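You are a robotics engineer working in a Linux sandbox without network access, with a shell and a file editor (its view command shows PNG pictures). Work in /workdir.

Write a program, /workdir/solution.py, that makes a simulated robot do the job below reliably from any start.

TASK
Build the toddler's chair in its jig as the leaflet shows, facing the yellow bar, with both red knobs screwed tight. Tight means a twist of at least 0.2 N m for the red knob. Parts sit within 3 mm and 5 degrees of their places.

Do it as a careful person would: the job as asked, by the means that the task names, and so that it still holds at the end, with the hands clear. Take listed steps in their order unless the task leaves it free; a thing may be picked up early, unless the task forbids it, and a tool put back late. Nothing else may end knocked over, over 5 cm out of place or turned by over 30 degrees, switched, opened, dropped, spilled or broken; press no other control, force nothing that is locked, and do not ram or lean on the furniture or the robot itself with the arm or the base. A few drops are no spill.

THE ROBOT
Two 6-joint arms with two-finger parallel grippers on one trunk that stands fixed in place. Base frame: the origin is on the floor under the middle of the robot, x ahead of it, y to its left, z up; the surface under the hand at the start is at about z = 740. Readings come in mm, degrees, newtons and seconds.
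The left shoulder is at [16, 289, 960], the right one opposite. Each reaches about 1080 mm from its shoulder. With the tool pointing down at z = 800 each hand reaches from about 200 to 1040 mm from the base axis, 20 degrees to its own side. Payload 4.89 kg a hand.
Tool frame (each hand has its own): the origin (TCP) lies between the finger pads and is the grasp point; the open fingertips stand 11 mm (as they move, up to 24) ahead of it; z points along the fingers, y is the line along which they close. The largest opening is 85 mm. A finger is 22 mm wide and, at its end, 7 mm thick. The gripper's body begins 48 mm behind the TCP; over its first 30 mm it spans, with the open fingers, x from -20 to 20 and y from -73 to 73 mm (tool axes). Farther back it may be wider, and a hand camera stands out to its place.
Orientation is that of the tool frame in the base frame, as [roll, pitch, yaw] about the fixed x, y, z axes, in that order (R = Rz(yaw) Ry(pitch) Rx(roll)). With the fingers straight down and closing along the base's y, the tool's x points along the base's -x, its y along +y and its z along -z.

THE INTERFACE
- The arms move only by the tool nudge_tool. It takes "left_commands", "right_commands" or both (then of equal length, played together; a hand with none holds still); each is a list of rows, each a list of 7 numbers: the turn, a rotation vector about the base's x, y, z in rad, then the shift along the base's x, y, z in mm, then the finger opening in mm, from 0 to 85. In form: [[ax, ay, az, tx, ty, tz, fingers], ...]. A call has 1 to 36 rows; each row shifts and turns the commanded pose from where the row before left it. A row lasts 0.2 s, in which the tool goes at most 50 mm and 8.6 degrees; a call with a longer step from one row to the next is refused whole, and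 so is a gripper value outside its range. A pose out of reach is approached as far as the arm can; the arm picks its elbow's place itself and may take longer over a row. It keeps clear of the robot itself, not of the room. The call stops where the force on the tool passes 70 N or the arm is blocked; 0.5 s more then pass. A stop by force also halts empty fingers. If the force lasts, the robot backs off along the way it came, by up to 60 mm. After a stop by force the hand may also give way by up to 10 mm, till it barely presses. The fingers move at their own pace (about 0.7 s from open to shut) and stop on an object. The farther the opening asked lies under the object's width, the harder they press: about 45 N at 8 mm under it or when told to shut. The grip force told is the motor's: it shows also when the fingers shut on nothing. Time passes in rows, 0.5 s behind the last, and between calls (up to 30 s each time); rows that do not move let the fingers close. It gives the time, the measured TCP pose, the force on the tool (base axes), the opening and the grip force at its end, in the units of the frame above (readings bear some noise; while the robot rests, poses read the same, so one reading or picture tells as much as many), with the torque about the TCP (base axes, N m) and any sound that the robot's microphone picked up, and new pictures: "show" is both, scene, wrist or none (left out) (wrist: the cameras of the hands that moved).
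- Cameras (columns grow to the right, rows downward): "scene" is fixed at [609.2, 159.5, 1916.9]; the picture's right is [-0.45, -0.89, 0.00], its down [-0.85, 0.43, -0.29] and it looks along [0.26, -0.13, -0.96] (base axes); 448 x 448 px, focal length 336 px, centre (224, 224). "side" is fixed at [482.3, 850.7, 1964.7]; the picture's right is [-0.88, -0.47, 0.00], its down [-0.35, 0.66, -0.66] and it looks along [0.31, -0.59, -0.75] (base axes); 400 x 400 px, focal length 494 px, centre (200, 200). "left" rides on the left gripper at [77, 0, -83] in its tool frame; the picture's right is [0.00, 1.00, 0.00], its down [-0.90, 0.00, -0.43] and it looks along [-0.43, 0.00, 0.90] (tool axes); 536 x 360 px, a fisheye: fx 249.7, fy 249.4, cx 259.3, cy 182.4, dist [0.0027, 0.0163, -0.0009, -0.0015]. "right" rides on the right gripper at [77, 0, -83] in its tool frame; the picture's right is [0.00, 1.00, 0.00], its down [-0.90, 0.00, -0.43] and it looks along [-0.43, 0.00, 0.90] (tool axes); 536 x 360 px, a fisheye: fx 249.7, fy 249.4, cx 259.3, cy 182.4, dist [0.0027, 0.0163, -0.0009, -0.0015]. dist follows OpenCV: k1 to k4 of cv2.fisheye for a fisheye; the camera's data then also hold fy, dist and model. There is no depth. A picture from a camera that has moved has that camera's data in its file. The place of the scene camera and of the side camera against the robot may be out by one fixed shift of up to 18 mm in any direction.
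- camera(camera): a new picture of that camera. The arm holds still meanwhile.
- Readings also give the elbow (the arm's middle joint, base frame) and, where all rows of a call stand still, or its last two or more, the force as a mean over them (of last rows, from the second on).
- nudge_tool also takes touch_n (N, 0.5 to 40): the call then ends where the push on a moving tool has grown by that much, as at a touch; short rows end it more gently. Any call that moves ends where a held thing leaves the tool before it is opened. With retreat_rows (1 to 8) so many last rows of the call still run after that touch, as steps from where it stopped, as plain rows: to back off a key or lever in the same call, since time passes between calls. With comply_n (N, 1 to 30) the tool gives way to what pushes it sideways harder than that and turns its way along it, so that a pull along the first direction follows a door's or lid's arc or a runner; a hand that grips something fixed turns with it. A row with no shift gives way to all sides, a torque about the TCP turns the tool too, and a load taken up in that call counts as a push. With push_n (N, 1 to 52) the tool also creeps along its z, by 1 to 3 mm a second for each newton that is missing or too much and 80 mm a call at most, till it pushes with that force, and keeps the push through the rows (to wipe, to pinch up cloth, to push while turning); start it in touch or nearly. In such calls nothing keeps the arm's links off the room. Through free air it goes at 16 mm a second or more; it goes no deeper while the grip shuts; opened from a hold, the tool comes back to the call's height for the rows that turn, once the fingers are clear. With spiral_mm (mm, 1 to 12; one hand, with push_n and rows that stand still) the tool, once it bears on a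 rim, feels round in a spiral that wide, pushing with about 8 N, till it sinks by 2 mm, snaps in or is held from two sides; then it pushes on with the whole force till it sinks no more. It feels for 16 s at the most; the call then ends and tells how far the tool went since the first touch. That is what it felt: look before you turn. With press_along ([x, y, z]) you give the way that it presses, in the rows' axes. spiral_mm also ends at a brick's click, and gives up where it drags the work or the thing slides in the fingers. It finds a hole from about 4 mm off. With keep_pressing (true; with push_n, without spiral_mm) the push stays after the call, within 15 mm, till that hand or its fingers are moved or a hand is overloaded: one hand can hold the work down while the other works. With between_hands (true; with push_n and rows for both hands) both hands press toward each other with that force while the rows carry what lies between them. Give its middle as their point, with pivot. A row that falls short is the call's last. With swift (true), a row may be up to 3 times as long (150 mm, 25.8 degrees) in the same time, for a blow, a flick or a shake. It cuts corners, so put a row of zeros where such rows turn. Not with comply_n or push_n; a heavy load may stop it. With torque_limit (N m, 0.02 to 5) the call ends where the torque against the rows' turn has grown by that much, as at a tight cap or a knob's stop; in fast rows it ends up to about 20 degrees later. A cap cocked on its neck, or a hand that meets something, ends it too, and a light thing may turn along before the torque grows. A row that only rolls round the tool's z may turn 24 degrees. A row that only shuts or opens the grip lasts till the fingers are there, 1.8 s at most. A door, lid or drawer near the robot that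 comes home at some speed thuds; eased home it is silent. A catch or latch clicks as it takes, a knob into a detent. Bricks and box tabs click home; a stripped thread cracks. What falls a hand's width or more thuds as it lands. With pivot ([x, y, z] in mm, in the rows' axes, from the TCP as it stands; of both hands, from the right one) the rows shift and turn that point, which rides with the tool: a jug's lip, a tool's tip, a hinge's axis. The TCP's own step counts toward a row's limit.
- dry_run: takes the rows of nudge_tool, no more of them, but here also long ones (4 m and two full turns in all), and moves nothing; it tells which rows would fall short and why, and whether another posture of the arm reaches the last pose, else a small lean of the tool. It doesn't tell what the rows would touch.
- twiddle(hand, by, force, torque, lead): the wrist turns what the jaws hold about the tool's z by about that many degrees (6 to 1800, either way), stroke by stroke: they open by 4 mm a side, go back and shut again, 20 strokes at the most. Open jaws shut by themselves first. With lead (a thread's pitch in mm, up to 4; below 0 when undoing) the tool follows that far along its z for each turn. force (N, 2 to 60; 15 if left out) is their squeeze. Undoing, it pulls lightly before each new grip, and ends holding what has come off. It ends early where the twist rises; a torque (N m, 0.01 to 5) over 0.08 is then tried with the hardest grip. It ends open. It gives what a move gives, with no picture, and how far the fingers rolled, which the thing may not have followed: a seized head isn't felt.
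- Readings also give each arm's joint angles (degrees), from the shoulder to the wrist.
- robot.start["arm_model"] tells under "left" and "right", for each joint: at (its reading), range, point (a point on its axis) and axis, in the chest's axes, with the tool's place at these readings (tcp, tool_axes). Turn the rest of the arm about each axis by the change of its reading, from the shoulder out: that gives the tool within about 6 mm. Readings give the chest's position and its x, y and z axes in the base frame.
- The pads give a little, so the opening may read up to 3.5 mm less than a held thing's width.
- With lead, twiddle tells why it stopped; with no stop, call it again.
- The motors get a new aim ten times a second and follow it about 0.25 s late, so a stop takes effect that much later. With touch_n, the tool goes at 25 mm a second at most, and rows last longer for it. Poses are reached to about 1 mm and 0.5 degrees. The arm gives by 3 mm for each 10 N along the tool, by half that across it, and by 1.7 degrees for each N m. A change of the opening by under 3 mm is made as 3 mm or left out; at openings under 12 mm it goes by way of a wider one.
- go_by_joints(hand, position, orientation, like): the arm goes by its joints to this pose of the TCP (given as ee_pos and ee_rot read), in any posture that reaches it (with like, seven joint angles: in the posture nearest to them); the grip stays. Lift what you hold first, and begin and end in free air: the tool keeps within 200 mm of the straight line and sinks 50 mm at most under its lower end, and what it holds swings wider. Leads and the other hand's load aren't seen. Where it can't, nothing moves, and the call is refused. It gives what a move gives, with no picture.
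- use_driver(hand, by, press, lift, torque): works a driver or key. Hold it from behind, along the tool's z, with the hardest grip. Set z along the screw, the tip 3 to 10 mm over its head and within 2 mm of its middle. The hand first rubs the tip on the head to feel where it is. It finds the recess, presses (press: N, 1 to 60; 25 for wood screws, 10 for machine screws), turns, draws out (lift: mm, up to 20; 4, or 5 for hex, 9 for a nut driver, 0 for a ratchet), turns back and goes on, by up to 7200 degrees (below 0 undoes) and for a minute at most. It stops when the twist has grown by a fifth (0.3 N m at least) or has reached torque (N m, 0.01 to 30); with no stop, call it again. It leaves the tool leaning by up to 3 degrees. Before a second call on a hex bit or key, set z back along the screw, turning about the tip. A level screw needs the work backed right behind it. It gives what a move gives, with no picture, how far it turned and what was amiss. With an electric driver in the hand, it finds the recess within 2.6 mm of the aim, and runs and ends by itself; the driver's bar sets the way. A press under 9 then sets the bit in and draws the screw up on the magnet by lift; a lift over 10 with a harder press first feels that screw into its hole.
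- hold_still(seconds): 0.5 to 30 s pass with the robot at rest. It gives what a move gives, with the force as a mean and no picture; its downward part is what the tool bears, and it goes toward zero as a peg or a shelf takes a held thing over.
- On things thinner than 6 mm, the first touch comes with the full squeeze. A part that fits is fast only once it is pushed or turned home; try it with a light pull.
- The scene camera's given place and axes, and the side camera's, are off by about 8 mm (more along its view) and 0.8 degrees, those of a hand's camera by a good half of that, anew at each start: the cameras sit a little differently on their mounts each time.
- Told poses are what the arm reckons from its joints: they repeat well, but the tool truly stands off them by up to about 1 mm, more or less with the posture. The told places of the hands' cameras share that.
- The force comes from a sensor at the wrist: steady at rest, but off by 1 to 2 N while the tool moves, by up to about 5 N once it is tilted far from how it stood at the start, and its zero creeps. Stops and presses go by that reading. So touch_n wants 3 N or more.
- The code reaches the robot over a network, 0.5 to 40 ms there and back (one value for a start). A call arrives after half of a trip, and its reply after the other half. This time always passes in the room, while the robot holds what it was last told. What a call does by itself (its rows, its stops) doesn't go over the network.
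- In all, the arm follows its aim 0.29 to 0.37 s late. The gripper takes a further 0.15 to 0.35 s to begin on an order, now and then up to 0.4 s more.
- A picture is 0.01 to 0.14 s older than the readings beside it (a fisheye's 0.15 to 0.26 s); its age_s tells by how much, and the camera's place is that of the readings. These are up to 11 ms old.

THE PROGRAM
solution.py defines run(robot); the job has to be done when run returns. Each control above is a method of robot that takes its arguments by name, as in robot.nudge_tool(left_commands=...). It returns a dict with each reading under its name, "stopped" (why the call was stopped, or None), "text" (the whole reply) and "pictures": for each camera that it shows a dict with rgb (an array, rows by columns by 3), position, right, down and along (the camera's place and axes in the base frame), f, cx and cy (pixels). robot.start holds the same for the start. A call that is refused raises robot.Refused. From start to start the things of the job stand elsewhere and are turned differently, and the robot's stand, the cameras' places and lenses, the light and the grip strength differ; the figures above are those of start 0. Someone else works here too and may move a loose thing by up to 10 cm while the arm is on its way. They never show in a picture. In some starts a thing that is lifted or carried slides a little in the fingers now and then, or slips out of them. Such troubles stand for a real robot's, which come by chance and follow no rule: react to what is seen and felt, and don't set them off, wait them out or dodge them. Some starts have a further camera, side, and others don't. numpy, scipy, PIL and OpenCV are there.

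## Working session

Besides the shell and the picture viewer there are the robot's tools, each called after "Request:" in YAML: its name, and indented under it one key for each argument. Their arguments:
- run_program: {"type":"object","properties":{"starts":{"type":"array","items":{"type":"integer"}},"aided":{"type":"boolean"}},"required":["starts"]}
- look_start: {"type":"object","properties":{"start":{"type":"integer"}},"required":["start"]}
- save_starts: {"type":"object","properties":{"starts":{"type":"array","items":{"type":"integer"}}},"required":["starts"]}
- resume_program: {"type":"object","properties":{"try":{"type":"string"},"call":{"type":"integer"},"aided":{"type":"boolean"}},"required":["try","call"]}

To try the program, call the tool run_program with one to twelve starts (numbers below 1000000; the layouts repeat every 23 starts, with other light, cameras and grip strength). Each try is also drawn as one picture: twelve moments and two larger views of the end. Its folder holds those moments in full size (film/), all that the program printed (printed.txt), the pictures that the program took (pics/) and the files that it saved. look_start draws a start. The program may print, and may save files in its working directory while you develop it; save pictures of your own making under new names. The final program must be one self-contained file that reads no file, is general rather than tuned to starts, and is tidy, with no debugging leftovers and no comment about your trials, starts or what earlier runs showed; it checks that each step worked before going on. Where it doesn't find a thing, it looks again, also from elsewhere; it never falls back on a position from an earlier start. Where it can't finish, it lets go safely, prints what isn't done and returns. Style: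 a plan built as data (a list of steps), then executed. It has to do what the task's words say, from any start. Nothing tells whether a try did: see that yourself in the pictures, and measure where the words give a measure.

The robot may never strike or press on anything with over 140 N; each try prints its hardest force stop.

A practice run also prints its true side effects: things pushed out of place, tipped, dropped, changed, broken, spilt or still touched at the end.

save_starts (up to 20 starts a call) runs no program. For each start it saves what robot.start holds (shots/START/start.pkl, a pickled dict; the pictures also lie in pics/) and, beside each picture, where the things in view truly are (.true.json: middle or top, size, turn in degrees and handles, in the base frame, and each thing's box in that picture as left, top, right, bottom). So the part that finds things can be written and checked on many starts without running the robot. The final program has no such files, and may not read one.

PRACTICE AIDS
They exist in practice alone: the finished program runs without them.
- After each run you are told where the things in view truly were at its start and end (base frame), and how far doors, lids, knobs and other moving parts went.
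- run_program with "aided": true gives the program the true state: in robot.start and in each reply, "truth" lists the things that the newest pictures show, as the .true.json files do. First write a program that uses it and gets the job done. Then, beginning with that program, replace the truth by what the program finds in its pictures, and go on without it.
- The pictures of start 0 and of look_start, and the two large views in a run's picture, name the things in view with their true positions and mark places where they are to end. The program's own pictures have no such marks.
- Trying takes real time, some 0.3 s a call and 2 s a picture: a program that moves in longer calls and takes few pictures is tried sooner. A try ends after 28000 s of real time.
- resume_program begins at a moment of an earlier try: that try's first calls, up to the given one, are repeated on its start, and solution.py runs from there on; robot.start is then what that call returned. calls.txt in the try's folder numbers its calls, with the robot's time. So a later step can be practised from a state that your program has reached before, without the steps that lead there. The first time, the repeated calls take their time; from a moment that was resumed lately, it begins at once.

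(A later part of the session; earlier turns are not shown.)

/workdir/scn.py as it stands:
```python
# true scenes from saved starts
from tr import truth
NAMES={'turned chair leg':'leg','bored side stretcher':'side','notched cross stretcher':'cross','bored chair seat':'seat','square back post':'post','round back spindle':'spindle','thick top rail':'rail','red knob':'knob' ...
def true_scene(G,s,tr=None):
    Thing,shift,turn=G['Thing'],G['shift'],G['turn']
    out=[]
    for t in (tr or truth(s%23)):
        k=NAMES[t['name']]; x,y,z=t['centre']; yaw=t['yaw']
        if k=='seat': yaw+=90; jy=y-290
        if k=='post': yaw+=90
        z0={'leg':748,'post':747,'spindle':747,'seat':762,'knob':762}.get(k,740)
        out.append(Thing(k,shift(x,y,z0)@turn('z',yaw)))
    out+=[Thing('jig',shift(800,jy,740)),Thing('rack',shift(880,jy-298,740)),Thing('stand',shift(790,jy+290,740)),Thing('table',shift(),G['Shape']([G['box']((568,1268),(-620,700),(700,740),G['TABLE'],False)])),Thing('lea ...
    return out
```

```bash
cd /workdir && cat src/g_plan.py src/j_run.py
```

```text
# ---------------------------------------------------------------------------
# Planning: routes, and by which hand and grasp a part gets where
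# ---------------------------------------------------------------------------

MARGIN, HOVER, STANDOFF = 16.0, 14.0, 60.0
SCOOP_ROOM = Shape([box((-300, -110), 110, (-22, 60))])
APPROACH = ((0, 1.2), (6, 3.5), (16, 3.5), (30, 4), (45, 5), (STANDOFF, 7))


def moved(poses, by):
    result = np.array(poses, float)
    result[..., :3, 3] += by
    return result


def arm_at(hand, tool, opening):
    """The gripper and the links of an arm, as things."""
    return [Thing("gripper", np.eye(4), gripper_shape(round(opening)), hand),
            Thing("links", np.eye(4), Postures(hand, tool).shape())]


class Room:
    """What one hand has to stay clear of: the loose things, and the other arm with its load at some poses of its tool."""

    def __init__(self, hand, things, other_tools=(), other_opening=85):
        self.hand = hand
        self.solids = Solids([(thing, thing.pose) for thing in things if thing.hand is None])
        loads = [thing for thing in things if thing.hand == other(hand)]
        self.other_arm = Solids([(thing, tool @ thing.pose if thing.hand else thing.pose) for tool in other_tools
                                 for thing in arm_at(other(hand), tool, other_opening) + loads])

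    def clearances(self, poses, opening, load=None, spare=0.0):
        """How far gripper, load and arm stay from everything at each pose, up to MARGIN; negative out of reach."""
        result = np.where(Postures(self.hand, poses).spare > spare, MARGIN, -999.0)
        reached, gripper = np.flatnonzero(result > 0), gripper_shape(round(opening)).body
        for start in range(0, len(reached), 150):
            which = reached[start:start + 150]
            arm, gaps = Postures(self.hand, poses[which]), []
            for solids, extra in ((self.solids, 0), (self.other_arm, 20)):
                gaps += [solids.clearances(gripper, poses[which], MARGIN + extra) - extra,
                         arm.clearances(solids, MARGIN + extra) - extra]
                if load:
                    gaps.append(solids.clearances(load.shape.body, poses[which] @ load.pose, MARGIN + extra) - extra)
            result[which] = np.min(gaps, 0)
        return result

    def access(self, poses, grasps, part, rise=0.0):
        """For tool poses at a part: how easily open fingers get in and out (-inf for not at all), and the way out.

        With rise, the shut fingers also have to come down from that high.
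        """
        flat, own = poses.reshape(-1, 4, 4), Solids([(part, part.pose)])
        ease, ways = np.full(len(flat), -np.inf), np.zeros((len(flat), 3))
        usable = np.flatnonzero(self.clearances(flat, grasps.width, spare=3) > 1.2)
        for height in np.linspace(0, rise, 4)[1:] if rise else ():
            usable = usable[self.clearances(moved(flat[usable], height * UP), grasps.width, spare=3) > 3]
        back = -flat[:, :3, 2]
        for way in (back, np.tile(UP, (len(flat), 1)), unit(back * (1, 1, 0))):
            live, total = usable[np.isinf(ease[usable]) & (np.linalg.norm(way[usable], axis=1) > 0.5)], np.zeros(len(flat))
            for distance, margin in APPROACH:
                there = moved(flat[live], distance * way[live])
                gaps = self.clearances(there, grasps.opening)
                total[live] += gaps
                live = live[(gaps > margin) & (own.clearances(gripper_shape(grasps.opening).body, there, 2) > 0.5)]
            ease[live], ways[live] = 1.5 * total[live] / (MARGIN * len(APPROACH)), way[live]
        spare = np.minimum(Postures(self.hand, flat).spare, Postures(self.hand, moved(flat, rise * UP)).spare)
        ease += 1.5 * np.sqrt(np.clip(spare, 0, 50) / 50) + 0.2 * dot(flat[:, :3, 2], unit((flat[:, :3, 3] - SHOULDER[self.hand]) * (1, 1, 0)))
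        return ease.reshape(poses.shape[:-2]), ways.reshape(poses.shape[:-2] + (3,))

    def route(self, start, goal, opening, load=None, persist=True):
        """Tool poses of a free way from start to goal, or None. Near its ends the way may be as tight as they are."""
        ends = np.array([start, goal])
        at_ends = self.clearances(ends, opening, load, spare=-30)
        least_spare = min(0, Postures(self.hand, ends).spare.min() - 1)

        def free(poses):
            away = np.linalg.norm(poses[None, :, :3, 3] - ends[:, None, :3, 3], axis=2)
            needed = (at_ends[:, None] - 1.2 + 0.15 * np.maximum(away - 40, 0)).min(0)
            return self.clearances(poses, opening, load, least_spare) > np.minimum(needed, MARGIN - 1)

        attitudes = (start, goal, between(start, goal, 0.5)[0], tool_pose((0, 0, 0), 0, 30))
        nodes = [moved(end, (-back, 0, up)) for end in ends for back in (0, 70, 170)
                 for up in (0, 40, 100, 170, 260) if back or up]
        nodes += [moved(end, -80 * end[:3, 2]) for end in ends]
        nodes += [frame((x, y, z), pose[:3, :3]) for pose in attitudes for y in ends[:, 1, 3]
                  for x, z in ((650, 1000), (680, 1150))]
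        path = lazy_path([start, *nodes, goal], free)
        winding = None if path or not persist else explored(start, goal, free)
        return path or winding and (lazy_path(winding, free) or winding)


def travel_costs(starts, ends):
    cosine = (np.einsum("aij,bij->ab", starts[:, :3, :3], ends[:, :3, :3]) - 1) / 2
    distance = np.linalg.norm(starts[:, None, :3, 3] - ends[:, :3, 3], axis=2)
    return distance + 120 * np.arccos(np.clip(cosine, -1, 1)) + 25


def lazy_path(nodes, free):
    """The shortest way from the first node to the last over the others, testing only the stretches that it tries."""
    nodes = np.array([nodes[0], *itertools.compress(nodes[1:-1], free(np.array(nodes))[1:]), nodes[-1]])
    costs, last, tested = travel_costs(nodes, nodes), len(nodes) - 1, set()
    for _ in range(250):
        before, path = dijkstra(costs, indices=last, return_predecessors=True)[1], [0]
        if before[0] < 0:
            break
        while path[-1] != last:
            path.append(before[path[-1]])
        for a, b in without(zip(path, path[1:]), *tested):
            if not all(free(line(nodes[a], nodes[b], *pace)).all() for pace in ((40, 15), (7, 3))):
                costs[a, b] = costs[b, a] = 0
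                break
            tested.add((a, b))
        else:
            return list(nodes[path])
    return None


def explored(start, goal, free):
    """Some free way from start to goal, found by two random trees that grow till they meet, or None."""
    rng, trees = np.random.default_rng(0), ([[start]], [[goal]])
    for count in range(700):
        first_tree, second_tree = trees[count % 2], trees[1 - count % 2]
        origin = first_tree[rng.integers(len(first_tree))][-1]
        step = rng.uniform(0.2, 1.5) * rng.normal((-30, 0, 30, 0, 0, 0), spreads(80, 80, 60, 15, 15, 25))
        aim = about(origin[:3, 3], twist(step)) @ origin
        for tree in (first_tree, second_tree):
            branch = tree[travel_costs(np.array([branch[-1] for branch in tree]), aim[None]).argmin()]
            way = line(branch[-1], aim, 7, 3)
            reached = np.append(free(way[1:]), False).argmin()
            if reached < min(2, len(way) - 1):
                break
            aim = way[reached]
            tree.append(branch + [aim])
        else:
            if reached == len(way) - 1:
                return trees[0][-1] + trees[1][-1][-2::-1]
    return None


class Transfer:
    """How one hand takes a part, and the pose that it brings the part to."""

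    def __init__(self, hand, part, grasps, index, way, goal, score):
        self.hand, self.part, self.grasps, self.way, self.goal, self.score = hand, part, grasps, way, goal, score
        self.entry, self.hold, self.row = grasps.entries[index], grasps.poses[index], index[0]


class Transfers:
    """All ways to take a part where it lies."""

    def __init__(self, part, things):
        self.part, self.rooms = part, [Room(hand, without(things, part)) for hand in HANDS]
        self.takings = {}

    def taking(self, room, grasps):
        """The grasps that can be had, the best first, with their ease and way in each turn."""
        if (room, grasps) not in self.takings:
            ease, ways = room.access(self.part.pose @ grasps.entries, grasps, self.part)
            ease -= grasps.costs[:, None]
            rows = np.argsort(-ease.max(1))[:np.isfinite(ease).any(1).sum()]
            self.takings[room, grasps] = rows, ease[rows], ways[rows]
        return self.takings[room, grasps]

    def exist(self):
        return any(len(self.taking(room, grasps)[0]) for grasps in grasps_of(self.part.kind) for room in self.rooms)

    def to(self, goal, rise, staging=False):
        """The best transfer to the goal, coming down from rise above it, or None."""
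        best = None
        for grasps, room in itertools.product(grasps_of(self.part.kind), self.rooms):
            if grasps.rough and (not staging or best and not best.grasps.rough):
                continue
            rows, taking, ways = (column[:60 if staging else None] for column in self.taking(room, grasps))
            if len(rows):
                starts, ends = self.part.pose @ grasps.poses[rows], goal @ grasps.poses[rows]
                leaving = room.access(ends, grasps, Thing(self.part.kind, goal), rise)[0]
                alike = np.einsum("naij,nbij->nab", starts[..., :3, :3], ends[..., :3, :3])
                scores = taking[:, :, None] + leaving[:, None, :] + 0.2 * alike
                n, a, b = np.unravel_index(scores.argmax(), scores.shape)
                if scores.max() > (best.score if best else -np.inf):
                    spun = ends[n, b] @ inverse(grasps.poses[rows[n], a])
                    best = Transfer(room.hand, self.part, grasps, (rows[n], a), ways[n, a], spun, scores.max())
        return best


def first(things, kind):
    return next(thing for thing in things if thing.kind == kind)


def staging_spots(kind, tip, things):
    """Free poses for a part on the table, unlike each other, the roomiest near the jig's front first."""
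    table, jig, body = first(things, "table"), first(things, "jig"), SHAPES[kind].body
    low, high, rest = table.shape.skin.min(0), table.shape.skin.max(0), resting(kind, tip, TABLE_Z)
    places = itertools.product(np.arange(low[0] + 35, 1000, 20), np.arange(low[1] + 110, high[1] - 110, 35), (0,))
    yaws = range(0, 360 // SYMMETRY[kind] if tip[2, 2] > 0.99 else 360, 30)
    spots = np.array([frame(place) @ turn("z", yaw) @ rest for place in places for yaw in yaws])
    solids = Solids([(thing, thing.pose) for thing in without(things, table) if not thing.hand])
    gaps = np.concatenate([solids.clearances(body, spots[k:k + 200], 45) for k in range(0, len(spots), 200)])
    front = (body.centres @ spots[:, 0, :3].T - body.radii[:, None]).min(0) + spots[:, 0, 3]
    costs = np.linalg.norm(spots[:, :2, 3] - (690, jig.pose[1, 3] - 120), axis=1) - 6 * gaps - 3 * np.minimum(front - low[0], 60)
    spots = spots[[k for k in np.argsort(costs) if gaps[k] > 18 and front[k] > low[0] + 5]]
    while len(spots):
        yield spots[0]
        spots = spots[np.linalg.norm(spots[:, :3] @ (100, 0, 0, 0) - spots[0, :3] @ (100, 0, 0, 0), axis=1)
                      + np.linalg.norm(spots[:, :3, 3] - spots[0, :3, 3], axis=1) > 85]


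def tips_for(part):
    """The attitudes in which to set a part down, the best first; a peg is laid flat."""
    if part.kind in PEGS:
        return TIPS[part.kind][1:]
    return sorted(TIPS[part.kind], key=lambda tip: -tip[2, :3] @ part.pose[2, :3])


def staging(part, things, later, goal, rise):
    """A transfer that sets the part down on the table so that it can go on to the goal among the later things."""
    transfers, later, choices = Transfers(part, things), without(later, part), []
    scoop_room = [Thing("room", seat.pose, SCOOP_ROOM) for seat in things if seat.kind == "seat" and seat.pose[2, 3] < 800]
    if transfers.exist():
        for spot in itertools.islice(staging_spots(part.kind, tips_for(part)[0], without(things, part) + later + scoop_room), 30):
            transfer = transfers.to(spot, HOVER, staging=True)
            onward = transfer and Transfers(Thing(part.kind, transfer.goal), later).to(goal, rise)
            if onward:
                choices.append((transfer.score + onward.score, transfer))
            if len(choices) == 4:
                break
    return max(choices, key=lambda choice: choice[0])[1] if choices else None


def blockers(part, things, loose):
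    """As few as possible of the nearby loose things without which the part could be taken."""
    middle, gone = pivot_of(part)[:3, 3], []
    for thing in sorted(without(loose, part), key=lambda thing: np.linalg.norm(pivot_of(thing)[:3, 3] - middle))[:8]:
        gone.append(thing)
        if Transfers(part, without(things, *gone)).exist():
            for spared in gone[:-1]:
                if Transfers(part, without(things, *without(gone, spared))).exist():
                    gone.remove(spared)
            return gone
    return []


# ---------------------------------------------------------------------------
# The plan
# ---------------------------------------------------------------------------

PLACES = [
    *[Place("leg", shift(x, y, 6), entry=20) for x, y in LEG_SPOTS],
    *[Place("side", shift(0, y, 56), entry=100) for y in (85, -85)],
    Place("cross", shift(0, 0, 56) @ turn("z", 90), entry=16, stir=(4, 0.6)),
    Place("seat", shift(SEAT_X, 0, 140), entry=16, drop=9),
    *[Place("spindle", shift(BACK_X, y, 141), entry=15) for y in SPINDLE_Y],
    *[Place("post", shift(BACK_X, y, 141), entry=15) for y in POST_Y],
    Place("rail", shift(BACK_X, 0, 306) @ turn("z", 90), entry=46),
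    *[Place("knob", shift(BACK_X, y, 340 + THREAD_LENGTH), entry=6) for y in POST_Y],
]

Step = collections.namedtuple("Step", "name action arguments", defaults=[()])
PLAN = [
    Step("clear the hands", Job.clear_hands),
    Step("look over the table", Job.survey),
    Step("lay out the bars", Job.lay_out),
    *[Step(f"fit a {place.kind}", Job.build, (place,)) for place in PLACES],
    *[Step("tighten a knob", Job.tighten, (place,)) for place in PLACES if place.kind == "knob"],
    Step("check the chair", Job.check),
]
ATTEMPTS = 6


def run(robot):
    """Work through the plan; after a mishap go through it anew, passing over what is done."""
    job, mishaps = Job(robot), collections.Counter()
    while max(mishaps.values(), default=0) < ATTEMPTS:
        try:
            for step in PLAN:
                step.action(job, *step.arguments)
            print("The chair is built.")
            return
        except Mishap as mishap:
            print(f"{step.name}: {mishap}")
            mishaps[step] += 1
            job.blame()
    with contextlib.suppress(Mishap):
        job.clear_hands()
    print("Not done:", ", ".join(job.undone()) or "checking the chair")
```

```bash
cd /workdir && sed -n 1,250p src/i_job.py
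```

```text
# ---------------------------------------------------------------------------
# The job: what is known of the table, and the actions that the plan is made of
# ---------------------------------------------------------------------------

# Poses of the left tool as (position, azimuth, tilt); those of the right tool mirror them.
PARK = ((560, 480, 1120), 0, 10)
OVERLOOKS = (((700, 400, 1120), 0, 5), ((900, 380, 1070), -65, 25), ((870, 150, 1080), -40, 10),
             ((700, 40, 1060), -15, 25), ((780, 20, 1070), 35, 20))
# Tool poses whose camera looks past the fingers at the origin: by direction, then by distance.
LOOKOUTS = np.array([[tool_pose((0, 0, 0), azimuth, tilt, roll) @ shift(0.3 * away - 77, 0, 83 - 0.95 * away)
                      for away in (190, 250, 320)]
                     for azimuth in range(0, 360, 20)
                     for tilt, roll in ((5, 0), (25, 0), (45, 0), (60, 0), (60, 180), (85, 180), (75, 90), (75, -90))])

TOOL_SPREADS = spreads(0.8, 0.8, 0.8, 0.12, 0.12, 0.12)
HOLD_SPREADS = spreads(3, 1, 3, 0.7, 3, 0.7)
SLIDES = grid(spreads(15, 0, 15, pitch=18), spreads(2.5, 1, 2.5, 1, 2, 1))
SPIRAL = np.array([(r * math.cos(0.55 * k), r * math.sin(0.55 * k), 0)
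                   for k, r in enumerate([*np.linspace(0, 1, 33), 0.7, 0.3, 0])])
CONFIRMED = 0.5
THREAD_LEAD, THREAD_LENGTH, TIGHT = 1.0, 6.0, 0.28


def mirrored(hand, position, azimuth, tilt):
    side = 1 if hand == "left" else -1
    return tool_pose(np.multiply(position, (1, side, 1)), side * azimuth, tilt)


class Place:
    """Where a part belongs in the jig's frame.

    It meets the others at entry above that, is stirred that far along its x and y if it sticks, and is let go at drop.
    """

    def __init__(self, kind, home, entry, drop=0.0, stir=(2, 2)):
        self.kind, self.home, self.entry, self.drop, self.stir = kind, home, entry, drop, stir
        self.rise = entry - drop + HOVER


class Job:
    def __init__(self, robot):
        self.cell, self.built, self.tight, self.surveys, self.transfer = Cell(robot), {}, set(), 0, None
        self.things = [Thing("unseen", np.eye(4), Shape([box((540, 1300), 1800, (700, 1000))]))]

    # What is known

    def home(self, place):
        return first(self.things, "jig").pose @ place.home

    def goal(self, place):
        return moved(self.home(place), place.drop * UP)

    def loose(self, *kinds):
        return [thing for thing in without(self.things, *self.built.values()) if thing.kind in kinds and not thing.hand]

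    def next_place(self, kind):
        return next(place for place in PLACES if place.kind == kind and place not in self.built)

    def undone(self):
        return ([f"fitting a {place.kind}" for place in without(PLACES, *self.built)]
                + ["tightening a knob" for place in without(PLACES, *self.tight) if place.kind == "knob"])

    def load(self, hand):
        return next((thing for thing in self.things if thing.hand == hand), None)

    def room(self, hand, *also):
        """The room of a hand, with the other arm where it is and at further poses of its tool."""
        return Room(hand, self.things, [self.cell.tool(other(hand)), *also], self.cell.gap(other(hand)))

    def later(self, place):
        """The things as they will stand when it is the turn of a place."""
        earlier = [p for p in PLACES[:PLACES.index(place)] if p not in self.built]
        used = self.loose(*{p.kind for p in earlier} - {place.kind})
        return without(self.things, *used) + [Thing(p.kind, self.home(p)) for p in earlier]

    # Moving about

    def travel(self, hand, goal, opening=None):
        """Go to the goal by a free route, and arrive with that opening."""
        load = self.load(hand)
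        if opening is not None:
            self.cell.grip(hand, min(opening, self.cell.openings[hand]))
        path = self.room(hand).route(self.cell.tool(hand), goal, self.cell.gap(hand), load)
        if path is None:
            raise Mishap("there is no free way")
        for pose in path[1:]:
            gap = self.cell.gap(hand)
            self.cell.glide(hand, pose, 0.6 if load else 1.0)
            if load and self.cell.gap(hand) < gap - 6:
                raise Mishap(f"the {load.kind} slipped out")
        if opening is not None:
            self.cell.grip(hand, opening)

    def park(self, hand):
        if gap_between(self.cell.tool(hand), mirrored(hand, *PARK))[0] > 10:
            self.travel(hand, mirrored(hand, *PARK), 85)

    # Finding things

    def overview(self):
        """Views of the table from above, from somewhat other places each time."""
        views, rng = [], np.random.default_rng(self.surveys)
        for hand in HANDS:
            self.park(other(hand))
            for overlook in OVERLOOKS:
                pose = moved(mirrored(hand, *overlook), min(self.surveys, 1) * rng.uniform((-50, -50, -20), (20, 50, 30)))
                poses = np.array([moved(pose, (-back, 0, back / 2)) for back in (0, 60, 120, 180)])
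                for pose in poses[self.room(hand).clearances(poses, 85) >= MARGIN][:1]:
                    self.travel(hand, pose, 85)
                    views += self.cell.look(hand)
            self.park(hand)
        self.surveys += 1
        return views

    def find_fixtures(self, views):
        """Find the table and the large things on it, and with them how the cameras sit."""
        for hand, camera in self.cell.cameras.items():
            camera.table_colour = table_colour([view for view in views if view.hand == hand])
        things, mounts = [table_top(views)], {camera: spreads(4, 4, 4, 0.5, 0.5, 0.5) for camera in self.cell.cameras.values()}
        for kind, floor in (("seat", TABLE_Z + 22), ("jig", TABLE_Z), ("leaflet", TABLE_Z - 1.5), ("rack", TABLE_Z)):
            evidence = Evidence(views, things, materials_of(kind))
            poses = placings(kind, resting(kind, np.eye(4), floor), evidence, 6)
            thing, _ = find(kind, poses, ON_LEVEL, views, things, evidence, {} if kind == "leaflet" else mounts)
            if thing:
                things.append(thing)
            elif kind != "leaflet":
                raise Mishap(f"the {kind} was not found")
        things += [Thing(kind, first(things, "rack").pose @ socket) for kind, socket in RACK_SOCKETS]
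        marks = [thing for thing in things if thing.kind not in ("table", "leaflet")]
        free = {**mounts, **{thing: spreads(5, 5, yaw=3) for thing in marks},
                **{view.offsets[view.hand]: 0.6 * TOOL_SPREADS for view in views}}
        fit(views, marks, free, things, (6, 4, 2.5))
        self.things = things + [Thing("stand", moved(first(things, "seat").pose, -22 * UP))]

    def confirm(self, views, thing, spread, least):
        """Fit a thing to the views; False where they show less than that share of its edges."""
        free = {thing: spread, **({views[0].offsets[views[0].hand]: TOOL_SPREADS} if len(views) == 1 else {})}
        share, count = support(fit(views, [thing], free, self.things), thing)
        return share > least or count < 15

    def search(self, kind, views, known):
        """Look for a part that lies as it came; in doubt or after a mishap also at known poses and any other way."""
        evidence = Evidence(views, self.things, materials_of(kind))
        usual = resting(kind, np.eye(4), TABLE_Z + (22 if kind in ("seat", "knob") else 0))
        part, merit = find(kind, placings(kind, usual, evidence, 4), ON_LEVEL, views, self.things, evidence)
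        if merit < 0.62 or self.surveys > 1:
            floors = [TABLE_Z, TABLE_Z + 24] + [seat.pose[2, 3] + 16 for seat in self.built.values() if seat.kind == "seat"]
            poses = [pose for tip in TIPS[kind] for floor in floors
                     for pose in placings(kind, resting(kind, tip, floor), evidence, 2)]
            another, its_merit = find(kind, known + poses + tumbled(kind, evidence), ANYHOW, views, self.things, evidence)
            if its_merit > merit + 0.03:
                part, merit = another, its_merit
                part.pose[2, 3] += max(0, TABLE_Z - apply(part.pose, part.shape.skin)[:, 2].min())
        return part if merit > 0.45 else None

    def missing(self):
        return [kind for kind, count in KIT.items() for _ in range(count - sum(t.kind == kind for t in self.things))]

    def survey(self):
        """Bring what is known up to date with new views, and with further ones while a part is missing."""
        for _ in range(3):
            views = self.overview()
            if not self.loose("jig"):
                self.find_fixtures(views)
            for leaflet in self.loose("leaflet"):
                self.confirm(views, leaflet, spreads(20, 20, yaw=5), 0)
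            doubted = [part for part in self.loose(*KIT) if not self.confirm(views, part, spreads(3, 3, yaw=2), 0.72)]
            doubted += [self.built.pop(place) for place, part in list(self.built.items())
                        if not self.confirm(views, part, spreads(), 0.3)]
            self.things = without(self.things, *doubted)
            for kind in self.missing():
                known = [part.pose for part in doubted if part.kind == kind] + [self.home(self.next_place(kind))]
                self.things += filter(None, [self.search(kind, views, known)])
            for place, part in itertools.product(PLACES, self.loose(*KIT)):
                if place not in self.built and part.kind == place.kind and self.is_at(part.pose, self.home(place), part.kind):
                    part.pose, self.built[place] = self.home(place), part
            if not self.missing():
                return

    def check(self):
        self.survey()
        if self.undone():
            raise Mishap("the chair has come apart")

    def sight(self, hand, part):
        """Fix where a part lies from close by."""
        before, views = part.pose, self.cell.look(hand)
        if not self.confirm(views, part, spreads(1.5, 1.5, yaw=1.5), 0.3) or misplacement(part.kind, part.pose, before)[0] > 8:
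            raise Mishap(f"the {part.kind} is not where it was")

    # Taking and leaving

    def take(self, transfer):
        hand, part, grasps, self.transfer = transfer.hand, transfer.part, transfer.grasps, transfer
        self.park(other(hand))
        self.travel(hand, moved(part.pose @ transfer.entry, STANDOFF * transfer.way), grasps.opening)
        self.sight(hand, part)
        entry = part.pose @ transfer.entry
        self.cell.glide(hand, moved(entry, 40 * transfer.way))
        if self.cell.feel(hand, entry, 7, step=4) > 2:
            self.cell.glide(hand, moved(self.cell.tool(hand), 40 * transfer.way))
            raise Mishap(f"the fingers met something on their way to the {part.kind}")
        if part.kind == "seat":
            self.cell.glide(hand, part.pose @ SCOOP_LIFT @ transfer.entry, 0.2)
        if grasps.rough:
            self.cell.play(hand, [moved(self.cell.aims[hand], -3.5 * UP)] * 2)
        self.cell.grip(hand, 0)
        if not grasps.width - 4 < self.cell.gap(hand) < grasps.width + (10 if grasps.rough else 2.5):
            self.cell.grip(hand, grasps.opening)
            self.cell.glide(hand, moved(entry, STANDOFF * transfer.way))
            raise Mishap(f"the fingers missed the {part.kind}")
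        lifts = np.array([moved(self.cell.aims[hand], height * UP) for height in (3, 10, 20, 35, 50)])
        part.hand, part.pose = hand, inverse(transfer.hold)
        self.cell.glide(hand, lifts[(self.room(hand).clearances(lifts, grasps.width, part) + np.arange(5) / 9).argmax()], 0.4)

    def release(self, part):
        """Open the fingers and draw them back."""
        hand, tool, grasps = part.hand, self.cell.tool(part.hand), self.transfer.grasps
        room, rested = Room(hand, without(self.things, part)), Thing(part.kind, tool @ part.pose)
        ease, way = room.access(tool[None], grasps, rested)
        self.cell.grip(hand, grasps.opening)
        part.hand, part.pose = None, rested.pose
        self.cell.glide(hand, moved(self.cell.aims[hand], STANDOFF * (way[0] if np.isfinite(ease[0]) else -tool[:3, 2])), 0.5)

    def set_down(self, part, spot):
        hand, target = part.hand, spot @ inverse(part.pose)
        self.travel(hand, moved(target, 2 * HOVER * UP))
        self.cell.feel(hand, moved(target, -6 * UP), 3.5, step=1.5)
        self.release(part)
        part.pose = spot
        if not self.confirm(self.cell.look(hand), part, spreads(6, 6, yaw=5), 0.3):
            raise Mishap(f"the {part.kind} does not lie where it was put")

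    def put_away(self, part):
        """Get a held part out of the hand: the seat onto its stand, any other onto the table."""
        hand, transfer = part.hand, self.transfer
        if part.kind == "seat":
            rest = moved(first(self.things, "stand").pose, 22 * UP)
            raised = rest @ SCOOP_LIFT @ transfer.entry @ inverse(transfer.hold) @ inverse(part.pose)
            self.travel(hand, moved(raised, 40 * UP))
            self.cell.feel(hand, raised, 5, step=2)
            self.cell.grip(hand, transfer.grasps.opening)
            part.hand, part.pose = None, rest
            self.cell.glide(hand, rest @ transfer.entry, 0.2)
            return self.cell.glide(hand, moved(rest @ transfer.entry, STANDOFF * transfer.way), 0.5)
        room, grasps = Room(hand, without(self.things, part)), transfer.grasps
        spins = np.array([turn("z", 360 * k / SYMMETRY[part.kind]) for k in range(SYMMETRY[part.kind])])
        for tip in tips_for(Thing(part.kind, self.cell.tool(hand) @ part.pose)):
```

```bash
cd /workdir && sed -n 251,480p src/i_job.py
```

```text
            for spot in itertools.islice(staging_spots(part.kind, tip, self.things), 30):
                for raised in (moved(spot, height * UP) for height in (0, 7, 14)):
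                    ease = room.access(raised @ spins @ inverse(part.pose), grasps, Thing(part.kind, raised), 2 * HOVER)[0]
                    if np.isfinite(ease).any():
                        return self.set_down(part, spot @ spins[ease.argmax()])
        raise Mishap(f"there is no place to put the {part.kind} down")

    def clear_hands(self):
        self.cell.rest(2)
        for hand in sorted(HANDS, key=lambda hand: self.load(hand) is not None):
            part = self.load(hand)
            if part and self.cell.gap(hand) < 4:
                self.things.remove(part)
            elif part:
                self.put_away(part)
            elif self.cell.openings[hand] < self.cell.gap(hand) - 3:
                self.cell.grip(hand, min(85.0, self.cell.gap(hand) + 12))
            self.park(hand)

    def blame(self):
        """Make the last grasp less likely to be chosen again."""
        if self.transfer:
            self.transfer.grasps.costs[self.transfer.row] += 0.4

    def stage(self, part, place, later):
        """Move a part to where it can go on to its place; False if there is no way to."""
        transfer = staging(part, self.things, later, self.goal(place), place.rise)
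        if transfer:
            self.take(transfer)
            self.set_down(part, transfer.goal)
        return transfer is not None

    def lay_out(self):
        """Fetch those bars nearer that could not be taken to their places when their turn comes."""
        for part in self.loose(*BARS):
            place = self.next_place(part.kind)
            if not Transfers(part, self.later(place)).to(self.goal(place), place.rise):
                self.stage(part, place, self.later(place))

    def transfer_to(self, place):
        """A transfer of some part to the place, after moving it, or what is in its way, if need be."""
        goal = self.goal(place)
        for _ in range(4):
            parts = self.loose(place.kind)
            transfers = [t for t in (Transfers(part, self.things).to(goal, place.rise) for part in parts) if t]
            if transfers:
                return max(transfers, key=lambda transfer: transfer.score)
            if not any(self.stage(part, place, self.things) or self.clear_way(part) for part in parts):
                break
        raise Mishap(f"no {place.kind} can be had")

    def clear_way(self, part):
        for blocker in blockers(part, self.things, self.loose(*without(KIT, "seat"))):
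            place = self.next_place(blocker.kind)
            if self.stage(blocker, place, self.later(place)):
                return True
        return False

    # Fitting parts

    def marks(self, place):
        """The jig and the built parts that are next to a place."""
        body, home = SHAPES[place.kind].body, self.home(place)[None]
        return [thing for thing in [first(self.things, "jig"), *self.built.values()]
                if Solids([(thing, thing.pose)]).clearances(body, home, 45)[0] < 45]

    def watch(self, part, place):
        """Bring the other hand's camera to a new place where it tells the most about the hovering part."""
        hand, watcher, marks = part.hand, other(part.hand), self.marks(place)
        poses = moved(LOOKOUTS, moved(self.home(place), place.entry * UP)[:3, 3])
        room = self.room(watcher, moved(self.cell.tool(hand), -place.rise * UP))
        clear = (room.clearances(poses.reshape(-1, 4, 4), 85, spare=10) >= MARGIN).reshape(poses.shape[:2])
        poses = poses[clear.any(1), clear.argmax(1)[clear.any(1)]]
        poses = poses[travel_costs(poses, self.cell.tool(watcher)[None])[:, 0] > 150]
        offsets = {h: Offset() for h in HANDS}
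        free = {part: HOLD_SPREADS, **{offset: 2 * TOOL_SPREADS for offset in offsets.values()}}

        def edges_from(camera_hand, pose):
            tools = {hand: self.cell.tool(hand), watcher: pose}
            view = self.cell.last_views[camera_hand].imagined(tools, offsets, self.cell.arms(tools))
            return edges_of([view], marks + [part], self.things)

        own, poses = edges_from(hand, self.cell.tool(watcher)), poses[::1 + len(poses) // 70]
        for k in np.argsort([doubt(own + edges_from(watcher, pose), part, free) for pose in poses])[:12]:
            if room.route(self.cell.tool(watcher), poses[k], 85, persist=False):
                return self.travel(watcher, poses[k], 85)
        raise Mishap("there is no place to watch from")

    def gauge(self, part, place):
        """Find how the part sits in the fingers; returns its pose against the chair."""
        views, marks = self.cell.look(*HANDS), self.marks(place)
        free = {offset: TOOL_SPREADS for offset in views[0].offsets.values()}
        free.update({camera: 0.5 * TOOL_SPREADS for camera in self.cell.cameras.values()})
        fit(views, marks, free, self.things, (5, 3))
        before, fits = part.pose, []
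        evidence = Evidence(views, without(self.things, part), materials_of(part.kind), 2)
        for part.pose in (before, *sweep(views, part, self.things, evidence, SLIDES)):
            share, count = support(fit(views, [part], {part: HOLD_SPREADS}, self.things), part)
            fits.append((evidence.gain(part)[0] + 12 * share * count, share, part.pose))
        _, share, part.pose = max(fits, key=lambda candidate: candidate[0])
        if share < 0.35:
            part.pose = before
            raise Mishap(f"the {part.kind} is not seen in the fingers")
        fit(views, marks + [part], {**free, part: HOLD_SPREADS}, self.things, (3, 2))
        return views[0].pose_of(part)

    def align(self, part, place, goal):
        """Bring the part straight over its goal; returns the pose of the tool that puts it there."""
        for _ in range(4):
            pose = self.gauge(part, place)
            if SYMMETRY[part.kind] > 4:
                goal = goal @ turn("z", heading(inverse(goal) @ pose))
            target = goal @ inverse(pose) @ self.cell.tool(part.hand)
            distance, angle = misplacement(part.kind, pose, moved(goal, place.rise * UP))
            self.cell.glide(part.hand, moved(target, place.rise * UP), 0.4)
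            if distance < 2 and angle < 1.5:
                return target
        raise Mishap(f"the {part.kind} does not stay over its place")

    def insert(self, part, place, target):
        """Lower the part, stirring it a little where it has to find its way in; True if it went all the way."""
        hand, entry = part.hand, place.rise - HOVER
        self.cell.glide(hand, moved(target, (entry + 5) * UP))
        for force in (5, 6, 8):
            self.cell.feel(hand, moved(target, (0 if place.drop else -1.5) * UP), force, 2.0 if entry > 50 else 1.0)
            height = (self.cell.tool(hand) - target)[2, 3]
            if height < 3:
                return self.is_at(self.gauge(part, place), self.goal(place), part.kind)
            stir = SPIRAL * (*place.stir, 0) @ self.home(place)[:3, :3].T
            self.cell.play(hand, [moved(target, (height - 1.5) * UP + aside) for aside in stir])
            if force > 5 and (self.cell.tool(hand) - target)[2, 3] > height - 0.8:
                break
        return False

    @staticmethod
    def is_at(pose, goal, kind):
        distance, angle = misplacement(kind, pose, goal)
        return abs(pose[2, 3] - goal[2, 3]) < 3 and distance < 5 and angle < 2.5 + 2 * (kind in ("knob", "post"))

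    def build(self, place):
        if place in self.built:
            return
        transfer = self.transfer_to(place)
        hand, part, goal = transfer.hand, transfer.part, transfer.goal
        self.take(transfer)
        self.travel(hand, moved(goal @ inverse(part.pose), place.rise * UP))
        for _ in range(4):
            self.watch(part, place)
            if self.insert(part, place, self.align(part, place, goal)):
                break
            self.cell.glide(hand, moved(self.cell.aims[hand], (place.rise - (self.cell.tool(hand) @ part.pose - goal)[2, 3]) * UP), 0.4)
        else:
            raise Mishap(f"the {part.kind} does not go in")
        self.release(part)
        home = part.pose = moved(goal, -place.drop * UP)
        views, marks = self.cell.look(*HANDS), self.marks(place)
        free = {offset: TOOL_SPREADS for offset in views[0].offsets.values()}
        fit(views, marks, free, self.things, (4, 2.5))
        share, _ = support(fit(views, marks + [part], {**free, part: spreads(0.7, 0.7, 4, 1, 1, 1)}, self.things), part)
        if share < CONFIRMED or not self.is_at(part.pose, home, part.kind):
            raise Mishap(f"the {part.kind} is not home")
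        part.pose, self.built[place] = home, part

    # Screwing

    def stroke(self, knob, seated):
        """A hand, its tool poses in the knob's frame along a long clockwise stroke, and its ways in at these."""
        grasps, best = grasps_of("knob")[0], (0.0,)
        for hand in HANDS:
            room = Room(hand, without(self.things, knob))
            ease, ways = room.access(moved(knob.pose, (seated - knob.pose)[:3, 3]) @ grasps.poses,
                                     grasps, Thing("knob", seated), THREAD_LENGTH)
            for row, start, count in itertools.product(range(len(ease)), range(24), range(4, 10)):
                run = (start - np.arange(count)) % 24
                score = count + 2 * ease[row, run].min() - 2 * grasps.costs[row]
                if score > best[0]:
                    best = (score, hand, grasps.poses[row, run], ways[row, run])
        if len(best) == 1:
            raise Mishap("the knob is out of reach")
        return best[1:]

    def tighten(self, place):
        """Turn a knob stroke by stroke, in small steps near the end of its thread, till it is tight."""
        if place in self.tight:
            return
        knob, cell, opening = self.built[place], self.cell, grasps_of("knob")[0].opening
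        seated = moved(self.home(place), -THREAD_LENGTH * UP)
        hand, stations, ways = self.stroke(knob, seated)
        self.park(other(hand))
        self.travel(hand, moved(knob.pose @ stations[-1], STANDOFF * ways[-1]), opening)
        view, = cell.look(hand)
        fit([view], self.marks(place), {view.offsets[hand]: TOOL_SPREADS}, self.things, (5, 3))
        knob.pose = moved(knob.pose, (apply(view.tools[hand] @ inverse(view.tool(hand)), self.home(place)[:3, 3])
                                      - knob.pose[:3, 3]) * (1, 1, 0))
        cell.glide(hand, moved(knob.pose @ stations[-1], 40 * ways[-1]))
        if cell.feel(hand, knob.pose @ stations[-1], 7, step=4) > 2:
            raise Mishap("the fingers met something on their way to the knob")

        def swing(poses, lead=0.0):
            """Go through the poses, sinking with the thread; returns the twist on the tool at the last."""
            path = []
            for pose in poses:
                knob.pose[2, 3] = max(knob.pose[2, 3] - lead * 15 / 360, seated[2, 3])
                path += list(between(path[-1] if path else cell.aims[hand], knob.pose @ pose, (0.5, 1)))
            cell.play(hand, path + path[-1:])
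            return cell.torque_about(hand, knob.pose[:3, 3])

        idle = [swing([station]) for station in stations[::-1]][::-1]
        for _ in range(4000 // (15 * (len(stations) - 1))):
            cell.grip(hand, 10)
            if cell.gap(hand) < 23:
                cell.grip(hand, opening)
                raise Mishap("the fingers missed the knob")
            pace = len(stations) - 1 if (knob.pose - seated)[2, 3] > 1.3 else 1
            for k in range(pace, len(stations), pace):
                held = swing(stations[k + 1 - pace:k + 1], THREAD_LEAD)
                if held - idle[k] > TIGHT:
                    break
            cell.grip(hand, opening)
            cell.settle(hand)
            idle[k] = cell.torque_about(hand, knob.pose[:3, 3])
            if pace == 1 and held - idle[k] > TIGHT:
                self.tight.add(place)
                return cell.glide(hand, moved(cell.tool(hand), STANDOFF * ways[k]), 0.5)
            swing(stations[k - 1::-1])
        raise Mishap("the knob does not get tight")
```

```bash
cd /workdir && cat t/b2.py && cat lib.py && cat lg.sh && ls runs | tail -30 && du -sh runs && df -h /workdir | tail -1
```

```text
from lib import *
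import sys
MID={'leg':75,'side':8,'cross':8,'seat':8,'post':105.5,'spindle':90,'rail':17,'knob':12.5}
rows=[r for r in pickle.load(open('v/gauges.pkl','rb')) if r[2]]; part_no=int(sys.argv[1]); out=[]
rng=np.random.default_rng(part_no)
for i,(f,k,new,c,tilt,yaw) in enumerate(rows):
    if i%2!=part_no or (k=='leg' and i%8>1): continue
    job,views=loadjob(f); part=next(t for t in job.things if t.hand)
    place=min([p for p in PLACES if p.kind==k and p not in job.built],key=lambda p:np.linalg.norm((job.home(p)-views[0].pose_of(part))[:2,3]))
    marks=job.marks(place); free={o:TOOL_SPREADS for o in views[0].offsets.values()}
    free.update({cam:0.5*TOOL_SPREADS for cam in job.cell.cameras.values()})
    fit(views,marks,free,job.things,(5,3)); P0=part.pose
    ev=Evidence(views,without(job.things,part),materials_of(k),2)
    jig=first(job.things,'jig').pose; jt=np.array([800,round(jig[1,3]/50)*50,740])
    for pert in (0,1):
        a=rng.uniform(0,6.3); r=rng.uniform(5,14)*pert
        part.pose=twist(np.array([r*np.cos(a),0,r*np.sin(a),0,pert*(k!='knob')*rng.uniform(-.15,.15),0]))@P0
        steps=SLIDES if k!='knob' else SLIDES[SLIDES[:,4]==0]
        t=time.time(); sh=relocate(views,part,job.things,HOLD_SPREADS*((1,1,1,0,0,0) if k=='knob' else 1),steps)
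        B=views[0].pose_of(part); e=apply(B,(0,0,MID[k]))-(c-jt+jig[:3,3])
        if np.hypot(*e[:2])>2.5 or abs(e[2])>4.5 or abs(lean(B)-tilt)>2.5 or sh<0.6: print(f[9:-4],k,pert,'%.2f'%sh,e.round(0),round(lean(B)-tilt),'%.1fs'%(time.time()-t),flush=True)
import glob,pickle,time
for _f in sorted(glob.glob('/workdir/src/[a-y]_*.py')): exec(compile(open(_f).read(),_f,'exec'))
from PIL import Image, ImageDraw
from dev import tile
import scn
def true_scene(s,tr=None): return scn.true_scene(globals(),s,tr)
def mkview(pic,cam,state,cams,offsets=None):
    tools={h:frame(state[h+'_ee_pos'],Rotation.from_euler('xyz',state[h+'_ee_rot'],degrees=True).as_matrix()) for h in HANDS}
    robot=[Thing('robot',np.eye(4),gripper_shape(round(max(0,state[h+'_finger_gap']))),h) for h in HANDS]+[Thing('robot',np.eye(4),Postures(h,tools[h]).shape()) for h in HANDS]
    return View(pic,cam,cams[cam],tools,offsets or {h:Offset() for h in HANDS},robot)
def loadview(path,cams):
    r=pickle.load(open(path,'rb')); cam=list(r['pictures'])[0]
    return mkview(r['pictures'][cam],cam,r['state'],cams)
def survey(s,run='017'):
    cams={h:Camera() for h in HANDS}
    views=[mkview(*list(r['pictures'].items())[0][::-1],r['state'],cams) for r in pickle.load(open(f'runs/{run}_start{s}/survey.pkl','rb'))]
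    return cams,views
def T(kind,x,y,z,yaw=0): return Thing(kind,shift(x,y,z)@turn('z',yaw))
def pstr(P): return '%s rpy%s'%(P[:3,3].round(2),Rotation.from_matrix(P[:3,:3]).as_euler('xyz',degrees=True).round(2))
def overlay(view,edges,sc=2,crop=None,label=''):
    im=Image.fromarray(np.asarray(view.picture['rgb'])); im=im.resize((int(im.width*sc),int(im.height*sc)),Image.BICUBIC); d=ImageDraw.Draw(im)
    for e in edges:
        if e.view is not view or not len(e.local): continue
        px=(view.project(e.points())+0.5)*sc; m=e.misses()
        for p,mi,w in zip(px,m,e.weight):
            c=(0,0,255) if w<0.05 else (0,255,0) if abs(mi)<0.6 else (255,140,0) if abs(mi)<1.3 else (255,0,0)
            d.rectangle([p[0]-1,p[1]-1,p[0],p[1]],fill=c)
    if crop: im=im.crop([c*sc for c in crop])
    im=im.rotate(180)
    ImageDraw.Draw(im).text((4,4),label,fill=(255,0,255))
    return im
np.set_printoptions(suppress=True,linewidth=170,precision=2)
class _Rob:
    class Refused(Exception): pass
def loadjob(path):
    st=pickle.load(open(path,'rb')); r=_Rob(); r.start=st['reply']; job=Job(r)
    job.things=[Thing(k,p,None if sol is None else Shape([Solid(a,b,c,False,False) for a,b,c in sol]),h) for k,p,h,sol in st['things']]
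    job.built={PLACES[i]:job.things[j] for i,j in st['built'].items()}
    for h,(p,c) in st['cams'].items(): job.cell.cameras[h].pose=p; job.cell.cameras[h].table_colour=c
    r.camera=lambda camera:{'pictures':st['pictures']}
    views=job.cell.look(*st['pictures'])
    return job,views
def loadsurvey(run,last):
    """job and the (up to) ten survey views that end with look number last"""
    fs=sorted(f for f in glob.glob(f'runs/{run}/look*.pkl') if int(f[-8:-4])<=last)[-10:]
    job,_=loadjob(fs[-1]); views=[]
    for f in fs:
        st=pickle.load(open(f,'rb')); job.cell.reply=st['reply']; job.cell.robot.camera=lambda camera:{'pictures':st['pictures']}
        views+=job.cell.look(*st['pictures'])
    return job,views
def crop_about(view,thing,r=90):
    c=view.project(apply(view.pose_of(thing),thing.shape.body.middle)); c=np.clip(c,(r,r),(536-r,360-r)); return [int(c[0]-r),int(c[1]-r),int(c[0]+r),int(c[1]+r)]
def show(views,thing,things,cols=5):
    E=edges_of(views,[thing],things if thing in things else things+[thing])
    for e in E: e.match(2.5)
    tile([overlay(v,E,1.7,crop_about(v,thing)) for v in views],cols)
#!/bin/bash
# lg.sh run_dir pattern before after
grep -n -m${5:-1} -B$3 -A$4 -- "$2" runs/$1/log.txt | sed -E "s/cams.*//; s/offs.*//; s/ +/ /g; s/\[ /[/g; s/ \]/]/g; s/^[0-9]+[-:] ?//; s/\{'touch_n': ([0-9.]+)\}/t\1/; s/; the comm.*//" | cut -c1-${W:-165}
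017_start10
017_start12
017_start14
017_start2
017_start22
018_start0
019_start0
019_start12
019_start2
020_start1
020_start10
020_start12
020_start14
020_start16
020_start22
020_start3
020_start6
021_start11
021_start13
021_start15
021_start17
021_start18
021_start19
021_start20
021_start4
021_start5
021_start7
021_start8
021_start9
022_start19
3.7G	runs
/dev/vda        252G  5.3G   76G   7% /
```

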